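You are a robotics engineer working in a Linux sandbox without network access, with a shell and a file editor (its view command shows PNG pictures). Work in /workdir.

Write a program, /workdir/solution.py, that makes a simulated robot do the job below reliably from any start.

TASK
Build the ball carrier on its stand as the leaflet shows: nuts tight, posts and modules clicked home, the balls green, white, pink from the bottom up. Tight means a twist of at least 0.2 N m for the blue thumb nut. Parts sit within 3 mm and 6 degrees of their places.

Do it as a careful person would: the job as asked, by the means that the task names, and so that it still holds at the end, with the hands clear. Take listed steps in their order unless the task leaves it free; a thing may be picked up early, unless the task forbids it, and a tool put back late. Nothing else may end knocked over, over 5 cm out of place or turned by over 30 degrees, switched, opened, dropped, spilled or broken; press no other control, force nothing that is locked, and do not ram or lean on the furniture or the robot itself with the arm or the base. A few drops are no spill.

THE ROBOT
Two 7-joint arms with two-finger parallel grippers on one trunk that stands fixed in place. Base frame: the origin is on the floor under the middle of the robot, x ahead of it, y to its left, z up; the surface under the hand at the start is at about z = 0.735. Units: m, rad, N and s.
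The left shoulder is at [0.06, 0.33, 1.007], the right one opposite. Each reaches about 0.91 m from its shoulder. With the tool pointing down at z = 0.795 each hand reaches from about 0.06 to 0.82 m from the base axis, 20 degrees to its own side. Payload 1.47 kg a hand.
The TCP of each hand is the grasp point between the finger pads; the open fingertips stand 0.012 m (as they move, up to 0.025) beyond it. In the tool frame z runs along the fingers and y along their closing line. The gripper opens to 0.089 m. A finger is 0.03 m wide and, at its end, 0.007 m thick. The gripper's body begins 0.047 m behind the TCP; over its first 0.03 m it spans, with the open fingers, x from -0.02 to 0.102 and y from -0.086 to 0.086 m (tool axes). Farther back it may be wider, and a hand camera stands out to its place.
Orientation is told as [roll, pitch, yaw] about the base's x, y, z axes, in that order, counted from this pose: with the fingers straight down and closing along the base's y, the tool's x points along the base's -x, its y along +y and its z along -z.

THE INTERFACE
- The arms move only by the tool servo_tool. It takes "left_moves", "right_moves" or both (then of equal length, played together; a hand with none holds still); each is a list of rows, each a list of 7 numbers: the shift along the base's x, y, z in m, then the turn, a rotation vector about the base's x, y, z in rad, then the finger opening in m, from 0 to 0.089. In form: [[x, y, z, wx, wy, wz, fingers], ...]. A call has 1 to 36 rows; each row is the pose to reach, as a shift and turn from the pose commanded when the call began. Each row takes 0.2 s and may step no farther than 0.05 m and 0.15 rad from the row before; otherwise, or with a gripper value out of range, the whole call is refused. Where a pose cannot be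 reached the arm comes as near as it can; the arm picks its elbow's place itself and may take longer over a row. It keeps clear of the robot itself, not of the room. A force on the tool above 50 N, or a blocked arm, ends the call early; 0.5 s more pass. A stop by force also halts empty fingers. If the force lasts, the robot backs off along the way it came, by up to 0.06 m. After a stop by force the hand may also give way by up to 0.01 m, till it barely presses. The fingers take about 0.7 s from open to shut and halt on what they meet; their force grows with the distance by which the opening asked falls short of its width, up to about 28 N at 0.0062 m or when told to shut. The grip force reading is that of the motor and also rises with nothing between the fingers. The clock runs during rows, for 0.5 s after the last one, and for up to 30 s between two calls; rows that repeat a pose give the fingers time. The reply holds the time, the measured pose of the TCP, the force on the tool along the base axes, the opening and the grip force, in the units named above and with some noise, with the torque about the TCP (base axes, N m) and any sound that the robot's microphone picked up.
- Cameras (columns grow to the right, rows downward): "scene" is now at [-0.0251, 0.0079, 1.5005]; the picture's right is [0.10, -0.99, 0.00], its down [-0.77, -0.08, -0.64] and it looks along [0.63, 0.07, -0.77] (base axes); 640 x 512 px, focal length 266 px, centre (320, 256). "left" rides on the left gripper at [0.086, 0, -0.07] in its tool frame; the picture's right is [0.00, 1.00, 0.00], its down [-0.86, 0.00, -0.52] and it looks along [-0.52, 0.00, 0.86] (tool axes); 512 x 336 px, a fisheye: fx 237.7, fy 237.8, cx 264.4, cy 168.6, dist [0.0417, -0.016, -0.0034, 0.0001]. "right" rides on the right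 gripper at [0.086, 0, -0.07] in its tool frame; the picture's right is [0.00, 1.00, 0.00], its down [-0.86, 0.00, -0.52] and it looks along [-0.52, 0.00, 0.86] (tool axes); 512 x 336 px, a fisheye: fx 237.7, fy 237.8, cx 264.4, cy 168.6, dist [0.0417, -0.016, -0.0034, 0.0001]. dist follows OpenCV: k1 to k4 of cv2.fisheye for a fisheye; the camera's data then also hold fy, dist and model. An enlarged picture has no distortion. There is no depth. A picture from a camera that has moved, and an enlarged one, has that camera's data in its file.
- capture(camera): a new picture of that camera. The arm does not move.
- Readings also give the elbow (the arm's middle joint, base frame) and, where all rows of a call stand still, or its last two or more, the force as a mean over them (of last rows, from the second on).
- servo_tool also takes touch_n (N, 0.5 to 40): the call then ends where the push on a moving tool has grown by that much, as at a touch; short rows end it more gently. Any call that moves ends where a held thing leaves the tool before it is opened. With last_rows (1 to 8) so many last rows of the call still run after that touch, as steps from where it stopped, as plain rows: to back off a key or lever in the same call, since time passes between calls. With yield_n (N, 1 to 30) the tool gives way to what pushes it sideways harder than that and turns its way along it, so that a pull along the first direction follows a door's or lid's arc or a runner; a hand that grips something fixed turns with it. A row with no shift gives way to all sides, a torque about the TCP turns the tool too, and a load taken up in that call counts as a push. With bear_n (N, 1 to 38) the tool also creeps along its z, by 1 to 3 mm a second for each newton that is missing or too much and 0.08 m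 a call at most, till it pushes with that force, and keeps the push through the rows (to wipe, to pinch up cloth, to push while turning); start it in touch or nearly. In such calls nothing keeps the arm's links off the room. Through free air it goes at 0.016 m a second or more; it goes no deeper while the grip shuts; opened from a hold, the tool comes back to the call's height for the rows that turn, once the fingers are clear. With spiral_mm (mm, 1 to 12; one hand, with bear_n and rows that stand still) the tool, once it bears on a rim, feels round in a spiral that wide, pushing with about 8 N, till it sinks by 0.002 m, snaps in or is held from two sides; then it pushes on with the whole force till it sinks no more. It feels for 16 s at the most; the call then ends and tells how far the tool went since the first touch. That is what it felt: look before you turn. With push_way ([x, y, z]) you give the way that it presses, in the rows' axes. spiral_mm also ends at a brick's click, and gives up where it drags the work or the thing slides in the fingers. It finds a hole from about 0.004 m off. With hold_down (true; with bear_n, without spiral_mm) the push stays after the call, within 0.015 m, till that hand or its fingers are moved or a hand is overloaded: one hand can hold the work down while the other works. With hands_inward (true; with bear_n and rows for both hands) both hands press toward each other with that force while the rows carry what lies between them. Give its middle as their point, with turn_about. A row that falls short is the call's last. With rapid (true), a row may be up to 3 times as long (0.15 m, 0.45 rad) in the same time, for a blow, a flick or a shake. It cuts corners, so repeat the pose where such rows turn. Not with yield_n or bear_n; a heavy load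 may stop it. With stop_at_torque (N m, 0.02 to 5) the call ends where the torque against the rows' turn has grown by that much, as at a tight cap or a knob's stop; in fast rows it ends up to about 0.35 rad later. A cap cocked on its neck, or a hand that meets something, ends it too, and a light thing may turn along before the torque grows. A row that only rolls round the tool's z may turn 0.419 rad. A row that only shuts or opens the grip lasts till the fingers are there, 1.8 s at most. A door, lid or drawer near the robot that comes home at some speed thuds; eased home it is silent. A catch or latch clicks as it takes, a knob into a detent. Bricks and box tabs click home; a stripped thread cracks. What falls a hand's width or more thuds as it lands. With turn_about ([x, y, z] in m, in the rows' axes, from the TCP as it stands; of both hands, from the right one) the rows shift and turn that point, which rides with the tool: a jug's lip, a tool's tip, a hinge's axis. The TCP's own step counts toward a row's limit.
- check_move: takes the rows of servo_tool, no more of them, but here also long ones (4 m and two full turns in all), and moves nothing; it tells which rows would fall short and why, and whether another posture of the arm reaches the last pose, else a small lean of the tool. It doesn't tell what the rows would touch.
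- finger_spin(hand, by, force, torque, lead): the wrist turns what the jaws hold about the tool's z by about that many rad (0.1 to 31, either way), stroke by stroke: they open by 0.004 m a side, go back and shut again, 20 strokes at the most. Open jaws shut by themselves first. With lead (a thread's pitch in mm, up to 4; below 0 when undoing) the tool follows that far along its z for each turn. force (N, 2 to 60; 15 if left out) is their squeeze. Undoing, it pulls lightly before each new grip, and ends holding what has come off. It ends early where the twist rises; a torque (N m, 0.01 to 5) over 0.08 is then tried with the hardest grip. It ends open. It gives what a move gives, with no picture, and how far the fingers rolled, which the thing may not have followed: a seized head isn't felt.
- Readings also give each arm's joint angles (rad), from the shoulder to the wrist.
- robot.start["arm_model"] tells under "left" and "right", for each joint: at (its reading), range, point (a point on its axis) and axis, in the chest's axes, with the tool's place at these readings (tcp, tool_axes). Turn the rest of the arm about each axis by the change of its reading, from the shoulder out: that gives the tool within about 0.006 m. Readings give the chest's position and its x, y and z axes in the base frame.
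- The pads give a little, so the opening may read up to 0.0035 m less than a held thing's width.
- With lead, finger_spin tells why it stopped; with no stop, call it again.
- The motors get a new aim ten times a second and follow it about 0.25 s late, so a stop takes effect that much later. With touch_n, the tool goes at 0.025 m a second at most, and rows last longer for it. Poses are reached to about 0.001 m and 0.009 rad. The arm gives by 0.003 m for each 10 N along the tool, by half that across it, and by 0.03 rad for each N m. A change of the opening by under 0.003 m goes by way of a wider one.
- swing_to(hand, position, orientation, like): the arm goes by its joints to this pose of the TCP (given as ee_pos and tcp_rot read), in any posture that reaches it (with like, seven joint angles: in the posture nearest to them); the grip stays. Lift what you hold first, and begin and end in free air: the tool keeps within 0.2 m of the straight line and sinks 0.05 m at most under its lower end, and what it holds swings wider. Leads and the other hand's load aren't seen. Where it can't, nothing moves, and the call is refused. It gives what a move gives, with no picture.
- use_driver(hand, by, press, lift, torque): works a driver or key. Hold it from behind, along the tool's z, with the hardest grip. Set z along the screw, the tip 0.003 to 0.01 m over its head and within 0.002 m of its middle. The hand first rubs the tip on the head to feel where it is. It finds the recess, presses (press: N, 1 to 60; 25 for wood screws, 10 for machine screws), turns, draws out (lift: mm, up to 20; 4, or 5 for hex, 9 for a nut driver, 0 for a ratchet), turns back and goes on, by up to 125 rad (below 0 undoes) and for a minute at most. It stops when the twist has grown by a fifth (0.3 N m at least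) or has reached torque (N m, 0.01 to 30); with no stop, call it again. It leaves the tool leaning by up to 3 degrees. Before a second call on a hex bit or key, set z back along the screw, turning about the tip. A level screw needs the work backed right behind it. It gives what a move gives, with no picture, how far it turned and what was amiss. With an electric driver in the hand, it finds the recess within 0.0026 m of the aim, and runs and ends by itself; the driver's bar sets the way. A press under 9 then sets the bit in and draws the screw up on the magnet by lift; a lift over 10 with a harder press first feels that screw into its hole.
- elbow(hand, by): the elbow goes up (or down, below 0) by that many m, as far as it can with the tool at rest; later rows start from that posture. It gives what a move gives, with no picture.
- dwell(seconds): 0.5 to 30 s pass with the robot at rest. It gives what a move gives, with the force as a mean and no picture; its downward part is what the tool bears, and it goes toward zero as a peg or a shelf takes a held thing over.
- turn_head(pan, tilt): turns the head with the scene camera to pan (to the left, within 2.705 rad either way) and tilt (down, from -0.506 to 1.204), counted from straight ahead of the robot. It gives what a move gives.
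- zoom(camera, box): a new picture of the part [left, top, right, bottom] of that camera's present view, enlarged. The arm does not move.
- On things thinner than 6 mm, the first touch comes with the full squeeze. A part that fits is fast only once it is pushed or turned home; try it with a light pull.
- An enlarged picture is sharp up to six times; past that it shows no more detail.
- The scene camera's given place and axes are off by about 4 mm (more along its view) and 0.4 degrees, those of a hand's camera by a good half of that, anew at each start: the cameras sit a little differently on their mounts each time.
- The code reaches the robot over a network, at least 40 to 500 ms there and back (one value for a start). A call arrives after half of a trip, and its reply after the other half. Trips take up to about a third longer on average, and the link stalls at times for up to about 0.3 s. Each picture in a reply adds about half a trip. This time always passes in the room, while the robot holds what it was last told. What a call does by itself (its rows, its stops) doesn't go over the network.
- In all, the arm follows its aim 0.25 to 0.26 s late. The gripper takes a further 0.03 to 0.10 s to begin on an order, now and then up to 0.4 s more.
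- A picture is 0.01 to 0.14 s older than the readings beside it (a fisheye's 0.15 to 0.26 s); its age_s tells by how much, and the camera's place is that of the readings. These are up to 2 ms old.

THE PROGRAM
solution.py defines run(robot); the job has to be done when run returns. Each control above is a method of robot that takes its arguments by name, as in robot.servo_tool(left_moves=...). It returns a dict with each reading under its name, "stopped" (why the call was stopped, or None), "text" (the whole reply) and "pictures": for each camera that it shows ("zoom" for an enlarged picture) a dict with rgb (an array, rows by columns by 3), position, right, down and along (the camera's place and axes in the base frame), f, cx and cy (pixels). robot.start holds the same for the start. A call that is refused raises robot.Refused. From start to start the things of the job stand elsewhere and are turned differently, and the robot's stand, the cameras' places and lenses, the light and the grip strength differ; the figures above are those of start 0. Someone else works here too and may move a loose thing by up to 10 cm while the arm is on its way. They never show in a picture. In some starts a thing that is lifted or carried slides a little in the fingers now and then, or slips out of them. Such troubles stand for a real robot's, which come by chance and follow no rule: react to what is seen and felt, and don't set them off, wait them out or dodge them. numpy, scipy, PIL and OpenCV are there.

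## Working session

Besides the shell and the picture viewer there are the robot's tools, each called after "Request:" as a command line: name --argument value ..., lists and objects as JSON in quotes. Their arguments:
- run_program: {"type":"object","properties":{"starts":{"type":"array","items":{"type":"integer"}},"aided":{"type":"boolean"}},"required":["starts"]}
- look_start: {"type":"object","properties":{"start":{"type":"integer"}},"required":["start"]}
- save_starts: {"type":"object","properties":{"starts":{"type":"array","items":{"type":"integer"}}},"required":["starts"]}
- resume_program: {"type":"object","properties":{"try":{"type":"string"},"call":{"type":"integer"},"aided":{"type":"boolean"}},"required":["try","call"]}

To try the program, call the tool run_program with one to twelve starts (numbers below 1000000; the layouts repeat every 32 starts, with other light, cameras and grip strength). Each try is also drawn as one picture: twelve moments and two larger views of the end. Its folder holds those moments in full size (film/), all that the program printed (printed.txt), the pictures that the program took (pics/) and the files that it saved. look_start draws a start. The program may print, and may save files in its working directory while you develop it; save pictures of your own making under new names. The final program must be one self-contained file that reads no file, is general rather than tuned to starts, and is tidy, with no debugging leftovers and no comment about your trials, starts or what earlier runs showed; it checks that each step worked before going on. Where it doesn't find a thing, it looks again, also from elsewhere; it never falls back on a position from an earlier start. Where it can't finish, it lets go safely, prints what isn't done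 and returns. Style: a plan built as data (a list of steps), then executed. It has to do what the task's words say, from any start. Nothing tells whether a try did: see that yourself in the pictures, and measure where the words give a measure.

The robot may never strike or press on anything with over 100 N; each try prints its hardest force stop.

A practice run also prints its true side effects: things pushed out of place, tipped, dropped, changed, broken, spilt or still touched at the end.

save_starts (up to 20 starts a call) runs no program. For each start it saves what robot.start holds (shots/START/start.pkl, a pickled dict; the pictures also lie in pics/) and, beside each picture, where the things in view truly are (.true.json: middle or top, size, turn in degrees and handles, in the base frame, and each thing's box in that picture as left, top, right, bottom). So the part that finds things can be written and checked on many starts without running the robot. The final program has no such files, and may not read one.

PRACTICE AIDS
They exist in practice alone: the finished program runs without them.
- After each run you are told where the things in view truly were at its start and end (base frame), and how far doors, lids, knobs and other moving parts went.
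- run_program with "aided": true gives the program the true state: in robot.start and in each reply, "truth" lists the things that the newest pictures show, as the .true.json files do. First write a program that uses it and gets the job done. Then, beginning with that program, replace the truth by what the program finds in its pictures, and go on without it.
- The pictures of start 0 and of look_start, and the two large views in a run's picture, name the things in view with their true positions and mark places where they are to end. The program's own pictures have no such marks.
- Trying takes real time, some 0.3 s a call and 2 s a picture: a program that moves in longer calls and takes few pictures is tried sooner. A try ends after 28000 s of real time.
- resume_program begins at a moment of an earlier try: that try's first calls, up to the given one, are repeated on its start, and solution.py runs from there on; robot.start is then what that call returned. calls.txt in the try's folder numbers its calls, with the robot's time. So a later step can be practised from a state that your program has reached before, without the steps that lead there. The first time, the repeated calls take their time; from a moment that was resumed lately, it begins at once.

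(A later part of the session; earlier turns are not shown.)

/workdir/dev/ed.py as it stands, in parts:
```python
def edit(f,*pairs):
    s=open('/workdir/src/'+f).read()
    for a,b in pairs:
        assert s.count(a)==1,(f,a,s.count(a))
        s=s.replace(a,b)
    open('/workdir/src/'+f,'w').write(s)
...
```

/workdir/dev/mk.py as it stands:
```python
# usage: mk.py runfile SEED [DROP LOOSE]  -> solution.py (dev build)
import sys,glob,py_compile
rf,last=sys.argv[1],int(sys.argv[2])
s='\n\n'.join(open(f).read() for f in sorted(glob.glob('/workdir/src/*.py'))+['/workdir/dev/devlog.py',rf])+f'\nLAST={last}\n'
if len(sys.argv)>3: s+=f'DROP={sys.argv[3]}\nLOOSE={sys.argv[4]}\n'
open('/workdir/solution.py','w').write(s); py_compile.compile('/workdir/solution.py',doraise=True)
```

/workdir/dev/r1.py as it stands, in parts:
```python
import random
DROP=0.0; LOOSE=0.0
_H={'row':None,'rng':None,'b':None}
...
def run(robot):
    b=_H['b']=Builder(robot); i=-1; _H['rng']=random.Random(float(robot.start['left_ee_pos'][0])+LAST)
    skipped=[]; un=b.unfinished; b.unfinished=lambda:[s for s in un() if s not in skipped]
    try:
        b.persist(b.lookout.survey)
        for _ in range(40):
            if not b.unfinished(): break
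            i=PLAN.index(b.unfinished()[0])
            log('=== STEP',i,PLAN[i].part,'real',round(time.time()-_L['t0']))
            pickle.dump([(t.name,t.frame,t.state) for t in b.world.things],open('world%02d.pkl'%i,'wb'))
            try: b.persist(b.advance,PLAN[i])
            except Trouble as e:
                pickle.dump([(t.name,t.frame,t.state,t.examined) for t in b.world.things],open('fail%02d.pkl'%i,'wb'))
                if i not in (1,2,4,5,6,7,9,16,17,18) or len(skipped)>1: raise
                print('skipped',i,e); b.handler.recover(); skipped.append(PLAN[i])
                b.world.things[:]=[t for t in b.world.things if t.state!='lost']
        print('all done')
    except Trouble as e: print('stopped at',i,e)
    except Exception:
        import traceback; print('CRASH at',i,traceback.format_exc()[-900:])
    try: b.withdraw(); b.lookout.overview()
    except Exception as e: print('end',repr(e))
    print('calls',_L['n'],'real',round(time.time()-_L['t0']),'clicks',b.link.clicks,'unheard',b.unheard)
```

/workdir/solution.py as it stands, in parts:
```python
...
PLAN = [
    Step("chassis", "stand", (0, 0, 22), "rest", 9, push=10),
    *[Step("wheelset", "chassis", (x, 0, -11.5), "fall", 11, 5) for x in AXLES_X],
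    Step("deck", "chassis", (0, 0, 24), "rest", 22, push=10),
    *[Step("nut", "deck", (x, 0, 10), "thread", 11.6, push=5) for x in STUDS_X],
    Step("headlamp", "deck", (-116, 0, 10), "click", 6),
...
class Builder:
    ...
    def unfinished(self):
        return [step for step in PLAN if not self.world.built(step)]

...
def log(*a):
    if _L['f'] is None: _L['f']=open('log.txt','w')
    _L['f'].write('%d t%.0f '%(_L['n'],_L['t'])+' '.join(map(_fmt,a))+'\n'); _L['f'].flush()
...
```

Request:
run_program --starts '[44,48,50,34,36,38,40,42,46,47,51,37]'

```text
start 44: the program ran to its end; ended at 7 s after 5 calls; force stops 0; side effects: none; picture: runs/021_start44/film.png
truly, at the start (base frame, m): cart chassis middle [0.429, 0.236, 0.758], turned -94.0 degrees; wheelset middle [0.545, 0.315, 0.767], turned 0.0 degrees; wheelset middle [0.6, -0.018, 0.763], turned -178.0 degrees; cart deck middle [0.42, -0.101, 0.743], turned -91.0 degrees; teal rack frame middle [0.328, 0.1, 0.74], turned -178.0 degrees; purple rack frame middle [0.326, 0.299, 0.74], turned -72.0 degrees; green cargo ball middle [0.361, -0.324, 0.761], turned -59.0 degrees; white cargo ball middle [0.277, -0.334, 0.761], turned 95.0 degrees; pink cargo ball middle [0.405, -0.252, 0.761], turned -5.0 degrees; rack cross middle [0.685, 0.424, 0.747], turned -21.0 degrees; blue thumb nut middle [0.585, 0.135, 0.742], turned 54.0 degrees; blue thumb nut middle [0.528, -0.083, 0.742], turned 95.0 degrees; drive motor middle [0.452, -0.38, 0.752], turned -96.0 degrees; battery block middle [0.28, -0.114, 0.75], turned -120.0 degrees; receiver block middle [0.638, -0.144, 0.746], turned -17.0 degrees; headlamp middle [0.735, -0.28, 0.75], turned 23.0 degrees
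truly, at the end (base frame, m): cart chassis middle [0.429, 0.236, 0.758], turned -94.0 degrees; wheelset middle [0.545, 0.315, 0.767], turned 0.0 degrees; wheelset middle [0.6, -0.018, 0.763], turned -178.0 degrees; cart deck middle [0.42, -0.101, 0.743], turned -91.0 degrees; teal rack frame middle [0.328, 0.1, 0.74], turned -178.0 degrees; purple rack frame middle [0.326, 0.299, 0.74], turned -72.0 degrees; green cargo ball middle [0.361, -0.324, 0.761], turned -59.0 degrees; white cargo ball middle [0.277, -0.334, 0.761], turned 95.0 degrees; pink cargo ball middle [0.405, -0.252, 0.761], turned -5.0 degrees; rack cross middle [0.685, 0.424, 0.747], turned -21.0 degrees; blue thumb nut middle [0.585, 0.135, 0.742], turned 54.0 degrees; blue thumb nut middle [0.528, -0.083, 0.742], turned 95.0 degrees; drive motor middle [0.452, -0.38, 0.752], turned -96.0 degrees; battery block middle [0.28, -0.114, 0.75], turned -120.0 degrees; receiver block middle [0.638, -0.144, 0.746], turned -17.0 degrees; headlamp middle [0.735, -0.28, 0.75], turned 23.0 degrees
CRASH at -1 ld, view = self.world, self.overview()
                              ~~~~~~~~~~~~~^^
  File "solution.py", line 1610, in overview
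    self.mover.park(arm)
    ~~~~~~~~~~~~~~~^^^^^
  File "solution.py", line 1571, in park
    if not arm.parked and not self.swing(arm, goal):
                              ~~~~~~~~~~^^^^^^^^^^^
  File "solution.py", line 1564, in swing
    path = route(arm, arm.aim, top, arm.roll, arm.width, self.world.cloud())
  File "solution.py", line 1407, in route
    inmost = np.min([cloud.min(0) + 0.06, start[:3, 3], goal[:3, 3]], 0)[:2] - MM
                     ~~~~~~~~~^^^
    return umr_minimum(a, axis, None, out, keepdims, initial, where)
ValueError: zero-size array to reduction operation minimum which has no identity

end ValueError('zero-size array to reduction operation minimum which has no identity')
calls 5 real 4 clicks 0 unheard 0

start 48: the program ran to its end; ended at 5 s after 4 calls; force stops 0; side effects: none; picture: runs/021_start48/film.png
truly, at the start (base frame, m): cart chassis middle [0.479, 0.34, 0.758], turned -95.0 degrees; wheelset middle [0.701, 0.583, 0.763], turned -140.0 degrees; wheelset middle [0.584, 0.366, 0.765], turned -14.0 degrees; cart deck middle [0.481, 0.007, 0.743], turned -91.0 degrees; teal rack frame middle [0.354, 0.208, 0.74], turned -42.0 degrees; purple rack frame middle [0.377, 0.545, 0.74], turned 144.0 degrees; green cargo ball middle [0.624, -0.297, 0.761], turned -124.0 degrees; white cargo ball middle [0.793, -0.252, 0.761], turned -58.0 degrees; pink cargo ball middle [0.455, -0.183, 0.761], turned 10.0 degrees; rack cross middle [0.374, 0.395, 0.747], turned -156.0 degrees; blue thumb nut middle [0.371, -0.147, 0.742], turned 148.0 degrees; blue thumb nut middle [0.337, 0.32, 0.742], turned -88.0 degrees; drive motor middle [0.399, 0.084, 0.752], turned -13.0 degrees; battery block middle [0.648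, -0.004, 0.75], turned -81.0 degrees; receiver block middle [0.332, 0.1, 0.746], turned 81.0 degrees; headlamp middle [0.384, -0.241, 0.75], turned -67.0 degrees
truly, at the end (base frame, m): cart chassis middle [0.479, 0.34, 0.758], turned -95.0 degrees; wheelset middle [0.701, 0.583, 0.763], turned -140.0 degrees; wheelset middle [0.584, 0.366, 0.765], turned -14.0 degrees; cart deck middle [0.481, 0.007, 0.743], turned -91.0 degrees; teal rack frame middle [0.354, 0.208, 0.74], turned -42.0 degrees; purple rack frame middle [0.377, 0.545, 0.74], turned 144.0 degrees; green cargo ball middle [0.624, -0.297, 0.761], turned -124.0 degrees; white cargo ball middle [0.793, -0.252, 0.761], turned -58.0 degrees; pink cargo ball middle [0.455, -0.183, 0.761], turned 10.0 degrees; rack cross middle [0.374, 0.395, 0.747], turned -156.0 degrees; blue thumb nut middle [0.371, -0.147, 0.742], turned 148.0 degrees; blue thumb nut middle [0.337, 0.32, 0.742], turned -88.0 degrees; drive motor middle [0.399, 0.084, 0.752], turned -13.0 degrees; battery block middle [0.648, -0.004, 0.75], turned -81.0 degrees; receiver block middle [0.332, 0.1, 0.746], turned 81.0 degrees; headlamp middle [0.384, -0.241, 0.75], turned -67.0 degrees
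CRASH at -1 ld, view = self.world, self.overview()
                              ~~~~~~~~~~~~~^^
  File "solution.py", line 1610, in overview
    self.mover.park(arm)
    ~~~~~~~~~~~~~~~^^^^^
  File "solution.py", line 1571, in park
    if not arm.parked and not self.swing(arm, goal):
                              ~~~~~~~~~~^^^^^^^^^^^
  File "solution.py", line 1564, in swing
    path = route(arm, arm.aim, top, arm.roll, arm.width, self.world.cloud())
  File "solution.py", line 1407, in route
    inmost = np.min([cloud.min(0) + 0.06, start[:3, 3], goal[:3, 3]], 0)[:2] - MM
                     ~~~~~~~~~^^^
    return umr_minimum(a, axis, None, out, keepdims, initial, where)
ValueError: zero-size array to reduction operation minimum which has no identity

end ValueError('zero-size array to reduction operation minimum which has no identity')
calls 4 real 2 clicks 0 unheard 0

start 50: the program ran to its end; ended at 8 s after 5 calls; force stops 0; side effects: none; picture: runs/021_start50/film.png
truly, at the start (base frame, m): cart chassis middle [0.443, 0.255, 0.758], turned -88.0 degrees; wheelset middle [0.699, 0.503, 0.763], turned -165.0 degrees; wheelset middle [0.629, 0.309, 0.763], turned -36.0 degrees; cart deck middle [0.411, -0.039, 0.743], turned -90.0 degrees; teal rack frame middle [0.314, 0.125, 0.74], turned -159.0 degrees; purple rack frame middle [0.335, 0.317, 0.74], turned -117.0 degrees; green cargo ball middle [0.455, -0.278, 0.761], turned -55.0 degrees; white cargo ball middle [0.681, -0.294, 0.761], turned 106.0 degrees; pink cargo ball middle [0.75, -0.162, 0.761], turned -147.0 degrees; rack cross middle [0.403, 0.467, 0.747], turned -134.0 degrees; blue thumb nut middle [0.332, -0.055, 0.742], turned -75.0 degrees; blue thumb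 nut middle [0.31, 0.023, 0.742], turned -7.0 degrees; drive motor middle [0.602, -0.059, 0.752], turned -98.0 degrees; battery block middle [0.36, -0.263, 0.75], turned 136.0 degrees; receiver block middle [0.329, -0.134, 0.746], turned -68.0 degrees; headlamp middle [0.617, 0.048, 0.75], turned -149.0 degrees
truly, at the end (base frame, m): cart chassis middle [0.443, 0.255, 0.758], turned -88.0 degrees; wheelset middle [0.699, 0.503, 0.763], turned -165.0 degrees; wheelset middle [0.629, 0.309, 0.763], turned -36.0 degrees; cart deck middle [0.411, -0.039, 0.743], turned -90.0 degrees; teal rack frame middle [0.314, 0.125, 0.74], turned -159.0 degrees; purple rack frame middle [0.335, 0.317, 0.74], turned -117.0 degrees; green cargo ball middle [0.455, -0.278, 0.761], turned -55.0 degrees; white cargo ball middle [0.681, -0.294, 0.761], turned 106.0 degrees; pink cargo ball middle [0.75, -0.162, 0.761], turned -147.0 degrees; rack cross middle [0.403, 0.467, 0.747], turned -134.0 degrees; blue thumb nut middle [0.332, -0.055, 0.742], turned -75.0 degrees; blue thumb nut middle [0.31, 0.023, 0.742], turned -7.0 degrees; drive motor middle [0.602, -0.059, 0.752], turned -98.0 degrees; battery block middle [0.36, -0.263, 0.75], turned 136.0 degrees; receiver block middle [0.329, -0.134, 0.746], turned -68.0 degrees; headlamp middle [0.617, 0.048, 0.75], turned -149.0 degrees
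CRASH at -1 ld, view = self.world, self.overview()
                              ~~~~~~~~~~~~~^^
  File "solution.py", line 1610, in overview
    self.mover.park(arm)
    ~~~~~~~~~~~~~~~^^^^^
  File "solution.py", line 1571, in park
    if not arm.parked and not self.swing(arm, goal):
                              ~~~~~~~~~~^^^^^^^^^^^
  File "solution.py", line 1564, in swing
    path = route(arm, arm.aim, top, arm.roll, arm.width, self.world.cloud())
  File "solution.py", line 1407, in route
    inmost = np.min([cloud.min(0) + 0.06, start[:3, 3], goal[:3, 3]], 0)[:2] - MM
                     ~~~~~~~~~^^^
    return umr_minimum(a, axis, None, out, keepdims, initial, where)
ValueError: zero-size array to reduction operation minimum which has no identity

end ValueError('zero-size array to reduction operation minimum which has no identity')
calls 5 real 4 clicks 0 unheard 0

start 34: the program ran to its end; ended at 5 s after 4 calls; force stops 0; side effects: none; picture: runs/021_start34/film.png
truly, at the start (base frame, m): cart chassis middle [0.467, 0.25, 0.758], turned -82.0 degrees; wheelset middle [0.568, 0.331, 0.765], turned 1.0 degrees; wheelset middle [0.645, 0.292, 0.765], turned 178.0 degrees; cart deck middle [0.468, -0.071, 0.743], turned -88.0 degrees; teal rack frame middle [0.356, 0.4, 0.74], turned 98.0 degrees; purple rack frame middle [0.357, 0.174, 0.74], turned -8.0 degrees; green cargo ball middle [0.364, -0.148, 0.761], turned -54.0 degrees; white cargo ball middle [0.563, -0.108, 0.769], turned 90.0 degrees; pink cargo ball middle [0.376, -0.254, 0.761], turned 45.0 degrees; rack cross middle [0.462, 0.498, 0.747], turned 42.0 degrees; blue thumb nut middle [0.633, -0.078, 0.742], turned -78.0 degrees; blue thumb nut middle [0.659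, 0.1, 0.742], turned 76.0 degrees; drive motor middle [0.504, -0.328, 0.752], turned -100.0 degrees; battery block middle [0.363, -0.033, 0.75], turned 15.0 degrees; receiver block middle [0.649, 0.012, 0.746], turned 60.0 degrees; headlamp middle [0.738, -0.323, 0.75], turned 7.0 degrees
truly, at the end (base frame, m): cart chassis middle [0.467, 0.25, 0.758], turned -82.0 degrees; wheelset middle [0.568, 0.331, 0.765], turned 1.0 degrees; wheelset middle [0.645, 0.292, 0.765], turned 178.0 degrees; cart deck middle [0.468, -0.071, 0.743], turned -88.0 degrees; teal rack frame middle [0.356, 0.4, 0.74], turned 98.0 degrees; purple rack frame middle [0.357, 0.174, 0.74], turned -8.0 degrees; green cargo ball middle [0.364, -0.148, 0.761], turned -54.0 degrees; white cargo ball middle [0.563, -0.108, 0.769], turned 90.0 degrees; pink cargo ball middle [0.376, -0.254, 0.761], turned 45.0 degrees; rack cross middle [0.462, 0.498, 0.747], turned 42.0 degrees; blue thumb nut middle [0.633, -0.078, 0.742], turned -78.0 degrees; blue thumb nut middle [0.659, 0.1, 0.742], turned 76.0 degrees; drive motor middle [0.504, -0.328, 0.752], turned -100.0 degrees; battery block middle [0.363, -0.033, 0.75], turned 15.0 degrees; receiver block middle [0.649, 0.012, 0.746], turned 60.0 degrees; headlamp middle [0.738, -0.323, 0.75], turned 7.0 degrees
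CRASH at -1 ld, view = self.world, self.overview()
                              ~~~~~~~~~~~~~^^
  File "solution.py", line 1610, in overview
    self.mover.park(arm)
    ~~~~~~~~~~~~~~~^^^^^
  File "solution.py", line 1571, in park
    if not arm.parked and not self.swing(arm, goal):
                              ~~~~~~~~~~^^^^^^^^^^^
  File "solution.py", line 1564, in swing
    path = route(arm, arm.aim, top, arm.roll, arm.width, self.world.cloud())
  File "solution.py", line 1407, in route
    inmost = np.min([cloud.min(0) + 0.06, start[:3, 3], goal[:3, 3]], 0)[:2] - MM
                     ~~~~~~~~~^^^
    return umr_minimum(a, axis, None, out, keepdims, initial, where)
ValueError: zero-size array to reduction operation minimum which has no identity

end ValueError('zero-size array to reduction operation minimum which has no identity')
calls 4 real 3 clicks 0 unheard 0

start 36: the program ran to its end; ended at 5 s after 3 calls; force stops 0; side effects: none; picture: runs/021_start36/film.png
truly, at the start (base frame, m): cart chassis middle [0.54, 0.443, 0.758], turned 92.0 degrees; wheelset middle [0.739, 0.5, 0.763], turned 34.0 degrees; wheelset middle [0.713, 0.268, 0.763], turned 107.0 degrees; cart deck middle [0.524, 0.045, 0.743], turned -90.0 degrees; teal rack frame middle [0.409, 0.144, 0.74], turned -22.0 degrees; purple rack frame middle [0.452, 0.347, 0.74], turned -97.0 degrees; green cargo ball middle [0.49, -0.233, 0.761], turned -159.0 degrees; white cargo ball middle [0.868, -0.125, 0.761], turned 115.0 degrees; pink cargo ball middle [0.766, 0.002, 0.761], turned 86.0 degrees; rack cross middle [0.437, 0.484, 0.747], turned -39.0 degrees; blue thumb nut middle [0.691, 0.165, 0.742], turned -149.0 degrees; blue thumb nut middle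 [0.36, 0.349, 0.742], turned -160.0 degrees; drive motor middle [0.778, -0.258, 0.752], turned 82.0 degrees; battery block middle [0.431, -0.015, 0.75], turned -115.0 degrees; receiver block middle [0.738, -0.047, 0.746], turned -180.0 degrees; headlamp middle [0.416, -0.086, 0.75], turned -114.0 degrees
truly, at the end (base frame, m): cart chassis middle [0.54, 0.443, 0.758], turned 92.0 degrees; wheelset middle [0.739, 0.5, 0.763], turned 34.0 degrees; wheelset middle [0.713, 0.268, 0.763], turned 107.0 degrees; cart deck middle [0.524, 0.045, 0.743], turned -90.0 degrees; teal rack frame middle [0.409, 0.144, 0.74], turned -22.0 degrees; purple rack frame middle [0.452, 0.347, 0.74], turned -97.0 degrees; green cargo ball middle [0.49, -0.233, 0.761], turned -159.0 degrees; white cargo ball middle [0.868, -0.125, 0.761], turned 115.0 degrees; pink cargo ball middle [0.766, 0.002, 0.761], turned 86.0 degrees; rack cross middle [0.437, 0.484, 0.747], turned -39.0 degrees; blue thumb nut middle [0.691, 0.165, 0.742], turned -149.0 degrees; blue thumb nut middle [0.36, 0.349, 0.742], turned -160.0 degrees; drive motor middle [0.778, -0.258, 0.752], turned 82.0 degrees; battery block middle [0.431, -0.015, 0.75], turned -115.0 degrees; receiver block middle [0.738, -0.047, 0.746], turned -180.0 degrees; headlamp middle [0.416, -0.086, 0.75], turned -114.0 degrees
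CRASH at -1 ld, view = self.world, self.overview()
                              ~~~~~~~~~~~~~^^
  File "solution.py", line 1610, in overview
    self.mover.park(arm)
    ~~~~~~~~~~~~~~~^^^^^
  File "solution.py", line 1571, in park
    if not arm.parked and not self.swing(arm, goal):
                              ~~~~~~~~~~^^^^^^^^^^^
  File "solution.py", line 1564, in swing
    path = route(arm, arm.aim, top, arm.roll, arm.width, self.world.cloud())
  File "solution.py", line 1407, in route
    inmost = np.min([cloud.min(0) + 0.06, start[:3, 3], goal[:3, 3]], 0)[:2] - MM
                     ~~~~~~~~~^^^
    return umr_minimum(a, axis, None, out, keepdims, initial, where)
ValueError: zero-size array to reduction operation minimum which has no identity

end ValueError('zero-size array to reduction operation minimum which has no identity')
calls 3 real 3 clicks 0 unheard 0

start 38: the program ran to its end; ended at 11 s after 10 calls; force stops 0; side effects: none; picture: runs/021_start38/film.png
truly, at the start (base frame, m): cart chassis middle [0.587, 0.254, 0.758], turned -86.0 degrees; wheelset middle [0.775, 0.379, 0.765], turned -22.0 degrees; wheelset middle [0.737, 0.24, 0.763], turned -78.0 degrees; cart deck middle [0.576, -0.099, 0.743], turned -90.0 degrees; teal rack frame middle [0.467, 0.113, 0.74], turned -66.0 degrees; purple rack frame middle [0.459, 0.239, 0.74], turned -22.0 degrees; green cargo ball middle [0.804, -0.196, 0.761], turned 59.0 degrees; white cargo ball middle [0.581, -0.396, 0.761], turned 80.0 degrees; pink cargo ball middle [0.748, -0.108, 0.761], turned -59.0 degrees; rack cross middle [0.456, -0.019, 0.747], turned -20.0 degrees; blue thumb nut middle [0.427, 0.316, 0.742], turned -77.0 degrees; blue thumb nut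 middle [0.448, -0.242, 0.742], turned -145.0 degrees; drive motor middle [0.484, -0.325, 0.752], turned 42.0 degrees; battery block middle [0.572, -0.275, 0.75], turned 143.0 degrees; receiver block middle [0.477, -0.151, 0.746], turned -82.0 degrees; headlamp middle [0.739, 0.004, 0.75], turned -58.0 degrees
truly, at the end (base frame, m): cart chassis middle [0.587, 0.254, 0.758], turned -86.0 degrees; wheelset middle [0.775, 0.379, 0.765], turned -22.0 degrees; wheelset middle [0.737, 0.24, 0.763], turned -78.0 degrees; cart deck middle [0.576, -0.099, 0.743], turned -90.0 degrees; teal rack frame middle [0.467, 0.113, 0.74], turned -66.0 degrees; purple rack frame middle [0.459, 0.239, 0.74], turned -22.0 degrees; green cargo ball middle [0.804, -0.196, 0.761], turned 59.0 degrees; white cargo ball middle [0.581, -0.396, 0.761], turned 80.0 degrees; pink cargo ball middle [0.748, -0.108, 0.761], turned -59.0 degrees; rack cross middle [0.456, -0.019, 0.747], turned -20.0 degrees; blue thumb nut middle [0.427, 0.316, 0.742], turned -77.0 degrees; blue thumb nut middle [0.448, -0.242, 0.742], turned -145.0 degrees; drive motor middle [0.484, -0.325, 0.752], turned 42.0 degrees; battery block middle [0.572, -0.275, 0.75], turned 143.0 degrees; receiver block middle [0.477, -0.151, 0.746], turned -82.0 degrees; headlamp middle [0.739, 0.004, 0.75], turned -58.0 degrees
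CRASH at -1 ld, view = self.world, self.overview()
                              ~~~~~~~~~~~~~^^
  File "solution.py", line 1610, in overview
    self.mover.park(arm)
    ~~~~~~~~~~~~~~~^^^^^
  File "solution.py", line 1571, in park
    if not arm.parked and not self.swing(arm, goal):
                              ~~~~~~~~~~^^^^^^^^^^^
  File "solution.py", line 1564, in swing
    path = route(arm, arm.aim, top, arm.roll, arm.width, self.world.cloud())
  File "solution.py", line 1407, in route
    inmost = np.min([cloud.min(0) + 0.06, start[:3, 3], goal[:3, 3]], 0)[:2] - MM
                     ~~~~~~~~~^^^
    return umr_minimum(a, axis, None, out, keepdims, initial, where)
ValueError: zero-size array to reduction operation minimum which has no identity

calls 10 real 7 clicks 0 unheard 0

start 40: the program ran to its end; ended at 10 s after 8 calls; force stops 0; side effects: none; picture: runs/021_start40/film.png
truly, at the start (base frame, m): cart chassis middle [0.445, 0.471, 0.758], turned -91.0 degrees; wheelset middle [0.531, 0.58, 0.765], turned -5.0 degrees; wheelset middle [0.569, 0.361, 0.763], turned -102.0 degrees; cart deck middle [0.427, 0.044, 0.743], turned -95.0 degrees; teal rack frame middle [0.328, 0.304, 0.74], turned 25.0 degrees; purple rack frame middle [0.616, 0.286, 0.74], turned -69.0 degrees; green cargo ball middle [0.309, -0.208, 0.761], turned 119.0 degrees; white cargo ball middle [0.308, -0.022, 0.761], turned 129.0 degrees; pink cargo ball middle [0.486, -0.232, 0.761], turned -55.0 degrees; rack cross middle [0.323, 0.414, 0.747], turned -63.0 degrees; blue thumb nut middle [0.582, 0.07, 0.742], turned -149.0 degrees; blue thumb nut middle [0.615, 0.174, 0.742], turned -65.0 degrees; drive motor middle [0.39, -0.126, 0.752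], turned -80.0 degrees; battery block middle [0.332, 0.139, 0.75], turned -120.0 degrees; receiver block middle [0.289, -0.116, 0.746], turned -19.0 degrees; headlamp middle [0.298, 0.05, 0.75], turned 79.0 degrees
truly, at the end (base frame, m): cart chassis middle [0.445, 0.471, 0.758], turned -91.0 degrees; wheelset middle [0.531, 0.58, 0.765], turned -5.0 degrees; wheelset middle [0.569, 0.361, 0.763], turned -102.0 degrees; cart deck middle [0.427, 0.044, 0.743], turned -95.0 degrees; teal rack frame middle [0.328, 0.304, 0.74], turned 25.0 degrees; purple rack frame middle [0.616, 0.286, 0.74], turned -69.0 degrees; green cargo ball middle [0.309, -0.208, 0.761], turned 119.0 degrees; white cargo ball middle [0.308, -0.022, 0.761], turned 129.0 degrees; pink cargo ball middle [0.486, -0.232, 0.761], turned -55.0 degrees; rack cross middle [0.323, 0.414, 0.747], turned -63.0 degrees; blue thumb nut middle [0.582, 0.07, 0.742], turned -149.0 degrees; blue thumb nut middle [0.615, 0.174, 0.742], turned -65.0 degrees; drive motor middle [0.39, -0.126, 0.752], turned -80.0 degrees; battery block middle [0.332, 0.139, 0.75], turned -120.0 degrees; receiver block middle [0.289, -0.116, 0.746], turned -19.0 degrees; headlamp middle [0.298, 0.05, 0.75], turned 79.0 degrees
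CRASH at -1 ld, view = self.world, self.overview()
                              ~~~~~~~~~~~~~^^
  File "solution.py", line 1610, in overview
    self.mover.park(arm)
    ~~~~~~~~~~~~~~~^^^^^
  File "solution.py", line 1571, in park
    if not arm.parked and not self.swing(arm, goal):
                              ~~~~~~~~~~^^^^^^^^^^^
  File "solution.py", line 1564, in swing
    path = route(arm, arm.aim, top, arm.roll, arm.width, self.world.cloud())
  File "solution.py", line 1407, in route
    inmost = np.min([cloud.min(0) + 0.06, start[:3, 3], goal[:3, 3]], 0)[:2] - MM
                     ~~~~~~~~~^^^
    return umr_minimum(a, axis, None, out, keepdims, initial, where)
ValueError: zero-size array to reduction operation minimum which has no identity

calls 8 real 8 clicks 0 unheard 0

start 42: the program ran to its end; ended at 4 s after 4 calls; force stops 0; side effects: none; picture: runs/021_start42/film.png
truly, at the start (base frame, m): cart chassis middle [0.528, 0.33, 0.758], turned -88.0 degrees; wheelset middle [0.654, 0.53, 0.765], turned -158.0 degrees; wheelset middle [0.658, 0.391, 0.767], turned -90.0 degrees; cart deck middle [0.478, -0.016, 0.743], turned -81.0 degrees; teal rack frame middle [0.407, 0.19, 0.74], turned 50.0 degrees; purple rack frame middle [0.427, 0.322, 0.74], turned -54.0 degrees; green cargo ball middle [0.435, -0.21, 0.761], turned -48.0 degrees; white cargo ball middle [0.752, -0.246, 0.761], turned -179.0 degrees; pink cargo ball middle [0.666, -0.313, 0.761], turned 131.0 degrees; rack cross middle [0.474, 0.542, 0.747], turned 9.0 degrees; blue thumb nut middle [0.602, 0.04, 0.742], turned 130.0 degrees; blue thumb nut middle [0.385, -0.055, 0.742], turned -138.0 degrees; drive motor middle [0.797, -0.162, 0.752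], turned 80.0 degrees; battery block middle [0.697, 0.172, 0.75], turned -67.0 degrees; receiver block middle [0.676, 0.028, 0.746], turned 71.0 degrees; headlamp middle [0.545, -0.271, 0.75], turned 19.0 degrees
truly, at the end (base frame, m): cart chassis middle [0.528, 0.33, 0.758], turned -88.0 degrees; wheelset middle [0.654, 0.53, 0.765], turned -158.0 degrees; wheelset middle [0.658, 0.391, 0.767], turned -90.0 degrees; cart deck middle [0.478, -0.016, 0.743], turned -81.0 degrees; teal rack frame middle [0.407, 0.19, 0.74], turned 50.0 degrees; purple rack frame middle [0.427, 0.322, 0.74], turned -54.0 degrees; green cargo ball middle [0.435, -0.21, 0.761], turned -48.0 degrees; white cargo ball middle [0.752, -0.246, 0.761], turned -179.0 degrees; pink cargo ball middle [0.666, -0.313, 0.761], turned 131.0 degrees; rack cross middle [0.474, 0.542, 0.747], turned 9.0 degrees; blue thumb nut middle [0.602, 0.04, 0.742], turned 130.0 degrees; blue thumb nut middle [0.385, -0.055, 0.742], turned -138.0 degrees; drive motor middle [0.797, -0.162, 0.752], turned 80.0 degrees; battery block middle [0.697, 0.172, 0.75], turned -67.0 degrees; receiver block middle [0.676, 0.028, 0.746], turned 71.0 degrees; headlamp middle [0.545, -0.271, 0.75], turned 19.0 degrees
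CRASH at -1 ld, view = self.world, self.overview()
                              ~~~~~~~~~~~~~^^
  File "solution.py", line 1610, in overview
    self.mover.park(arm)
    ~~~~~~~~~~~~~~~^^^^^
  File "solution.py", line 1571, in park
    if not arm.parked and not self.swing(arm, goal):
                              ~~~~~~~~~~^^^^^^^^^^^
  File "solution.py", line 1564, in swing
    path = route(arm, arm.aim, top, arm.roll, arm.width, self.world.cloud())
  File "solution.py", line 1407, in route
    inmost = np.min([cloud.min(0) + 0.06, start[:3, 3], goal[:3, 3]], 0)[:2] - MM
                     ~~~~~~~~~^^^
    return umr_minimum(a, axis, None, out, keepdims, initial, where)
ValueError: zero-size array to reduction operation minimum which has no identity

end ValueError('zero-size array to reduction operation minimum which has no identity')
calls 4 real 3 clicks 0 unheard 0

start 46: the program ran to its end; ended at 5 s after 4 calls; force stops 0; side effects: none; picture: runs/021_start46/film.png
truly, at the start (base frame, m): cart chassis middle [0.428, 0.278, 0.758], turned -87.0 degrees; wheelset middle [0.551, 0.579, 0.763], turned -30.0 degrees; wheelset middle [0.439, 0.571, 0.763], turned 99.0 degrees; cart deck middle [0.423, -0.01, 0.743], turned 88.0 degrees; teal rack frame middle [0.325, 0.253, 0.74], turned -88.0 degrees; purple rack frame middle [0.531, 0.288, 0.74], turned 139.0 degrees; green cargo ball middle [0.603, -0.313, 0.761], turned 144.0 degrees; white cargo ball middle [0.291, -0.144, 0.761], turned -165.0 degrees; pink cargo ball middle [0.513, -0.14, 0.769], turned 90.0 degrees; rack cross middle [0.337, 0.467, 0.747], turned -167.0 degrees; blue thumb nut middle [0.323, -0.04, 0.742], turned 39.0 degrees; blue thumb nut middle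 [0.588, 0.062, 0.742], turned 166.0 degrees; drive motor middle [0.592, -0.005, 0.752], turned -97.0 degrees; battery block middle [0.626, 0.184, 0.75], turned -165.0 degrees; receiver block middle [0.334, 0.152, 0.746], turned 144.0 degrees; headlamp middle [0.419, -0.198, 0.75], turned -164.0 degrees
truly, at the end (base frame, m): cart chassis middle [0.428, 0.278, 0.758], turned -87.0 degrees; wheelset middle [0.551, 0.579, 0.763], turned -30.0 degrees; wheelset middle [0.439, 0.571, 0.763], turned 99.0 degrees; cart deck middle [0.423, -0.01, 0.743], turned 88.0 degrees; teal rack frame middle [0.325, 0.253, 0.74], turned -88.0 degrees; purple rack frame middle [0.531, 0.288, 0.74], turned 139.0 degrees; green cargo ball middle [0.603, -0.313, 0.761], turned 144.0 degrees; white cargo ball middle [0.291, -0.144, 0.761], turned -165.0 degrees; pink cargo ball middle [0.513, -0.14, 0.769], turned 90.0 degrees; rack cross middle [0.337, 0.467, 0.747], turned -167.0 degrees; blue thumb nut middle [0.323, -0.04, 0.742], turned 39.0 degrees; blue thumb nut middle [0.588, 0.062, 0.742], turned 166.0 degrees; drive motor middle [0.592, -0.005, 0.752], turned -97.0 degrees; battery block middle [0.626, 0.184, 0.75], turned -165.0 degrees; receiver block middle [0.334, 0.152, 0.746], turned 144.0 degrees; headlamp middle [0.419, -0.198, 0.75], turned -164.0 degrees
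CRASH at -1 ld, view = self.world, self.overview()
                              ~~~~~~~~~~~~~^^
  File "solution.py", line 1610, in overview
    self.mover.park(arm)
    ~~~~~~~~~~~~~~~^^^^^
  File "solution.py", line 1571, in park
    if not arm.parked and not self.swing(arm, goal):
                              ~~~~~~~~~~^^^^^^^^^^^
  File "solution.py", line 1564, in swing
    path = route(arm, arm.aim, top, arm.roll, arm.width, self.world.cloud())
  File "solution.py", line 1407, in route
    inmost = np.min([cloud.min(0) + 0.06, start[:3, 3], goal[:3, 3]], 0)[:2] - MM
                     ~~~~~~~~~^^^
    return umr_minimum(a, axis, None, out, keepdims, initial, where)
ValueError: zero-size array to reduction operation minimum which has no identity

end ValueError('zero-size array to reduction operation minimum which has no identity')
calls 4 real 3 clicks 0 unheard 0

start 47: the program ran to its end; ended at 4 s after 4 calls; force stops 0; side effects: none; picture: runs/021_start47/film.png
truly, at the start (base frame, m): cart chassis middle [0.584, 0.252, 0.758], turned -92.0 degrees; wheelset middle [0.725, 0.544, 0.763], turned -159.0 degrees; wheelset middle [0.708, 0.295, 0.765], turned 46.0 degrees; cart deck middle [0.514, -0.037, 0.743], turned -83.0 degrees; teal rack frame middle [0.459, 0.197, 0.74], turned -86.0 degrees; purple rack frame middle [0.478, 0.322, 0.74], turned 45.0 degrees; green cargo ball middle [0.737, -0.318, 0.761], turned 113.0 degrees; white cargo ball middle [0.594, -0.314, 0.761], turned -167.0 degrees; pink cargo ball middle [0.86, -0.24, 0.761], turned -97.0 degrees; rack cross middle [0.518, 0.502, 0.747], turned -176.0 degrees; blue thumb nut middle [0.782, 0.068, 0.742], turned 98.0 degrees; blue thumb nut middle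 [0.6, -0.032, 0.742], turned -114.0 degrees; drive motor middle [0.554, -0.226, 0.752], turned -106.0 degrees; battery block middle [0.74, 0.182, 0.75], turned -12.0 degrees; receiver block middle [0.505, -0.313, 0.746], turned -45.0 degrees; headlamp middle [0.437, -0.264, 0.75], turned 24.0 degrees
truly, at the end (base frame, m): cart chassis middle [0.584, 0.252, 0.758], turned -92.0 degrees; wheelset middle [0.725, 0.544, 0.763], turned -159.0 degrees; wheelset middle [0.708, 0.295, 0.765], turned 46.0 degrees; cart deck middle [0.514, -0.037, 0.743], turned -83.0 degrees; teal rack frame middle [0.459, 0.197, 0.74], turned -86.0 degrees; purple rack frame middle [0.478, 0.322, 0.74], turned 45.0 degrees; green cargo ball middle [0.737, -0.318, 0.761], turned 113.0 degrees; white cargo ball middle [0.594, -0.314, 0.761], turned -167.0 degrees; pink cargo ball middle [0.86, -0.24, 0.761], turned -97.0 degrees; rack cross middle [0.518, 0.502, 0.747], turned -176.0 degrees; blue thumb nut middle [0.782, 0.068, 0.742], turned 98.0 degrees; blue thumb nut middle [0.6, -0.032, 0.742], turned -114.0 degrees; drive motor middle [0.554, -0.226, 0.752], turned -106.0 degrees; battery block middle [0.74, 0.182, 0.75], turned -12.0 degrees; receiver block middle [0.505, -0.313, 0.746], turned -45.0 degrees; headlamp middle [0.437, -0.264, 0.75], turned 24.0 degrees
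CRASH at -1 ld, view = self.world, self.overview()
                              ~~~~~~~~~~~~~^^
  File "solution.py", line 1610, in overview
    self.mover.park(arm)
    ~~~~~~~~~~~~~~~^^^^^
  File "solution.py", line 1571, in park
    if not arm.parked and not self.swing(arm, goal):
                              ~~~~~~~~~~^^^^^^^^^^^
  File "solution.py", line 1564, in swing
    path = route(arm, arm.aim, top, arm.roll, arm.width, self.world.cloud())
  File "solution.py", line 1407, in route
    inmost = np.min([cloud.min(0) + 0.06, start[:3, 3], goal[:3, 3]], 0)[:2] - MM
                     ~~~~~~~~~^^^
    return umr_minimum(a, axis, None, out, keepdims, initial, where)
ValueError: zero-size array to reduction operation minimum which has no identity

end ValueError('zero-size array to reduction operation minimum which has no identity')
calls 4 real 2 clicks 0 unheard 0

start 51: the program ran to its end; ended at 5 s after 4 calls; force stops 0; side effects: none; picture: runs/021_start51/film.png
truly, at the start (base frame, m): cart chassis middle [0.481, 0.213, 0.758], turned -92.0 degrees; wheelset middle [0.461, 0.48, 0.763], turned -23.0 degrees; wheelset middle [0.678, 0.373, 0.765], turned 20.0 degrees; cart deck middle [0.457, -0.145, 0.743], turned -97.0 degrees; teal rack frame middle [0.377, 0.084, 0.74], turned -77.0 degrees; purple rack frame middle [0.606, 0.203, 0.74], turned -158.0 degrees; green cargo ball middle [0.69, -0.312, 0.761], turned -127.0 degrees; white cargo ball middle [0.525, -0.379, 0.761], turned 32.0 degrees; pink cargo ball middle [0.707, -0.401, 0.761], turned 49.0 degrees; rack cross middle [0.404, 0.462, 0.747], turned 60.0 degrees; blue thumb nut middle [0.549, -0.071, 0.742], turned -78.0 degrees; blue thumb nut middle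 [0.362, -0.289, 0.742], turned 144.0 degrees; drive motor middle [0.728, -0.221, 0.752], turned 55.0 degrees; battery block middle [0.338, -0.032, 0.75], turned 43.0 degrees; receiver block middle [0.341, -0.205, 0.746], turned 174.0 degrees; headlamp middle [0.452, -0.315, 0.75], turned -129.0 degrees
truly, at the end (base frame, m): cart chassis middle [0.481, 0.213, 0.758], turned -92.0 degrees; wheelset middle [0.461, 0.48, 0.763], turned -23.0 degrees; wheelset middle [0.678, 0.373, 0.765], turned 20.0 degrees; cart deck middle [0.457, -0.145, 0.743], turned -97.0 degrees; teal rack frame middle [0.377, 0.084, 0.74], turned -77.0 degrees; purple rack frame middle [0.606, 0.203, 0.74], turned -158.0 degrees; green cargo ball middle [0.69, -0.312, 0.761], turned -127.0 degrees; white cargo ball middle [0.525, -0.379, 0.761], turned 32.0 degrees; pink cargo ball middle [0.707, -0.401, 0.761], turned 49.0 degrees; rack cross middle [0.404, 0.462, 0.747], turned 60.0 degrees; blue thumb nut middle [0.549, -0.071, 0.742], turned -78.0 degrees; blue thumb nut middle [0.362, -0.289, 0.742], turned 144.0 degrees; drive motor middle [0.728, -0.221, 0.752], turned 55.0 degrees; battery block middle [0.338, -0.032, 0.75], turned 43.0 degrees; receiver block middle [0.341, -0.205, 0.746], turned 174.0 degrees; headlamp middle [0.452, -0.315, 0.75], turned -129.0 degrees
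CRASH at -1 ld, view = self.world, self.overview()
                              ~~~~~~~~~~~~~^^
  File "solution.py", line 1610, in overview
    self.mover.park(arm)
    ~~~~~~~~~~~~~~~^^^^^
  File "solution.py", line 1571, in park
    if not arm.parked and not self.swing(arm, goal):
                              ~~~~~~~~~~^^^^^^^^^^^
  File "solution.py", line 1564, in swing
    path = route(arm, arm.aim, top, arm.roll, arm.width, self.world.cloud())
  File "solution.py", line 1407, in route
    inmost = np.min([cloud.min(0) + 0.06, start[:3, 3], goal[:3, 3]], 0)[:2] - MM
                     ~~~~~~~~~^^^
    return umr_minimum(a, axis, None, out, keepdims, initial, where)
ValueError: zero-size array to reduction operation minimum which has no identity

end ValueError('zero-size array to reduction operation minimum which has no identity')
calls 4 real 2 clicks 0 unheard 0

start 37: the program ran to its end; ended at 7 s after 5 calls; force stops 0; side effects: none; picture: runs/021_start37/film.png
truly, at the start (base frame, m): cart chassis middle [0.435, 0.171, 0.758], turned -89.0 degrees; wheelset middle [0.583, 0.337, 0.765], turned -90.0 degrees; wheelset middle [0.614, 0.116, 0.763], turned -6.0 degrees; cart deck middle [0.428, -0.15, 0.743], turned -92.0 degrees; teal rack frame middle [0.349, 0.078, 0.74], turned 93.0 degrees; purple rack frame middle [0.325, 0.189, 0.74], turned 58.0 degrees; green cargo ball middle [0.547, -0.452, 0.761], turned -167.0 degrees; white cargo ball middle [0.315, -0.344, 0.761], turned -27.0 degrees; pink cargo ball middle [0.557, -0.088, 0.761], turned -71.0 degrees; rack cross middle [0.457, 0.413, 0.747], turned 178.0 degrees; blue thumb nut middle [0.288, -0.215, 0.742], turned 128.0 degrees; blue thumb nut middle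 [0.585, -0.015, 0.742], turned -120.0 degrees; drive motor middle [0.418, -0.37, 0.752], turned 71.0 degrees; battery block middle [0.309, -0.005, 0.75], turned 11.0 degrees; receiver block middle [0.383, -0.433, 0.746], turned 92.0 degrees; headlamp middle [0.728, -0.265, 0.75], turned 69.0 degrees
truly, at the end (base frame, m): cart chassis middle [0.435, 0.171, 0.758], turned -89.0 degrees; wheelset middle [0.583, 0.337, 0.765], turned -90.0 degrees; wheelset middle [0.614, 0.116, 0.763], turned -6.0 degrees; cart deck middle [0.428, -0.15, 0.743], turned -92.0 degrees; teal rack frame middle [0.349, 0.078, 0.74], turned 93.0 degrees; purple rack frame middle [0.325, 0.189, 0.74], turned 58.0 degrees; green cargo ball middle [0.547, -0.452, 0.761], turned -167.0 degrees; white cargo ball middle [0.315, -0.344, 0.761], turned -27.0 degrees; pink cargo ball middle [0.557, -0.088, 0.761], turned -71.0 degrees; rack cross middle [0.457, 0.413, 0.747], turned 178.0 degrees; blue thumb nut middle [0.288, -0.215, 0.742], turned 128.0 degrees; blue thumb nut middle [0.585, -0.015, 0.742], turned -120.0 degrees; drive motor middle [0.418, -0.37, 0.752], turned 71.0 degrees; battery block middle [0.309, -0.005, 0.75], turned 11.0 degrees; receiver block middle [0.383, -0.433, 0.746], turned 92.0 degrees; headlamp middle [0.728, -0.265, 0.75], turned 69.0 degrees
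CRASH at -1 ld, view = self.world, self.overview()
                              ~~~~~~~~~~~~~^^
  File "solution.py", line 1610, in overview
    self.mover.park(arm)
    ~~~~~~~~~~~~~~~^^^^^
  File "solution.py", line 1571, in park
    if not arm.parked and not self.swing(arm, goal):
                              ~~~~~~~~~~^^^^^^^^^^^
  File "solution.py", line 1564, in swing
    path = route(arm, arm.aim, top, arm.roll, arm.width, self.world.cloud())
  File "solution.py", line 1407, in route
    inmost = np.min([cloud.min(0) + 0.06, start[:3, 3], goal[:3, 3]], 0)[:2] - MM
                     ~~~~~~~~~^^^
    return umr_minimum(a, axis, None, out, keepdims, initial, where)
ValueError: zero-size array to reduction operation minimum which has no identity

end ValueError('zero-size array to reduction operation minimum which has no identity')
calls 5 real 3 clicks 0 unheard 0
```

```bash
cd /workdir; python - <<'E'
exec(open('/workdir/dev/ed.py').read())
edit('50_world.py',('cloud.min(0) + 0.06','cloud.min(0, initial=np.inf) + 0.06'))
s=open('dev/r1.py').read()
s=s.replace("import traceback; print('CRASH at',i,traceback.format_exc()[-900:])","import traceback; log(traceback.format_exc()); print('CRASH at',i,traceback.format_exc()[-200:])")
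s=s.replace("if not b.unfinished(): break","if not b.unfinished() or PLAN.index(b.unfinished()[0])>=STOP: break").replace("DROP=0.0;","STOP=99; DROP=0.0;")
open('dev/r1.py','w').write(s)
E
python dev/mk.py dev/r1.py 21 0.3 0.1; echo "STOP=2" >> solution.py
```

```text
(no output)
```

Request:
run_program --starts '[48]'

```text
start 48: the program ran to its end; ended at 432 s after 173 calls; force stops 0; side effects: none; picture: runs/022_start48/film.png
truly, at the start (base frame, m): cart chassis middle [0.479, 0.34, 0.758], turned -95.0 degrees; wheelset middle [0.701, 0.583, 0.763], turned -140.0 degrees; wheelset middle [0.584, 0.366, 0.765], turned -14.0 degrees; cart deck middle [0.481, 0.007, 0.743], turned -91.0 degrees; teal rack frame middle [0.354, 0.208, 0.74], turned -42.0 degrees; purple rack frame middle [0.377, 0.545, 0.74], turned 144.0 degrees; green cargo ball middle [0.624, -0.297, 0.761], turned -124.0 degrees; white cargo ball middle [0.793, -0.252, 0.761], turned -58.0 degrees; pink cargo ball middle [0.455, -0.183, 0.761], turned 10.0 degrees; rack cross middle [0.374, 0.395, 0.747], turned -156.0 degrees; blue thumb nut middle [0.371, -0.147, 0.742], turned 148.0 degrees; blue thumb nut middle [0.337, 0.32, 0.742], turned -88.0 degrees; drive motor middle [0.399, 0.084, 0.752], turned -13.0 degrees; battery block middle [0.648, -0.004, 0.75], turned -81.0 degrees; receiver block middle [0.332, 0.1, 0.746], turned 81.0 degrees; headlamp middle [0.384, -0.241, 0.75], turned -67.0 degrees
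truly, at the end (base frame, m): cart chassis middle [0.573, 0.166, 0.78], turned -91.0 degrees; wheelset middle [0.574, 0.27, 0.773], turned -91.0 degrees; wheelset middle [0.354, -0.05, 0.763], turned -180.0 degrees; cart deck middle [0.474, 0.45, 0.743], turned 90.0 degrees; teal rack frame middle [0.354, 0.208, 0.74], turned -42.0 degrees; purple rack frame middle [0.377, 0.545, 0.74], turned 144.0 degrees; green cargo ball middle [0.624, -0.297, 0.761], turned -124.0 degrees; white cargo ball middle [0.793, -0.252, 0.761], turned -58.0 degrees; pink cargo ball middle [0.455, -0.183, 0.761], turned 10.0 degrees; rack cross middle [0.374, 0.395, 0.747], turned -156.0 degrees; blue thumb nut middle [0.371, -0.147, 0.742], turned 148.0 degrees; blue thumb nut middle [0.337, 0.32, 0.742], turned -88.0 degrees; drive motor middle [0.4, 0.08, 0.752], turned -12.0 degrees; battery block middle [0.648, -0.004, 0.75], turned -81.0 degrees; receiver block middle [0.332, 0.1, 0.746], turned 81.0 degrees; headlamp middle [0.384, -0.241, 0.75], turned -67.0 degrees
test drop deck; all done
calls 173 real 335 clicks 0 unheard 0
```

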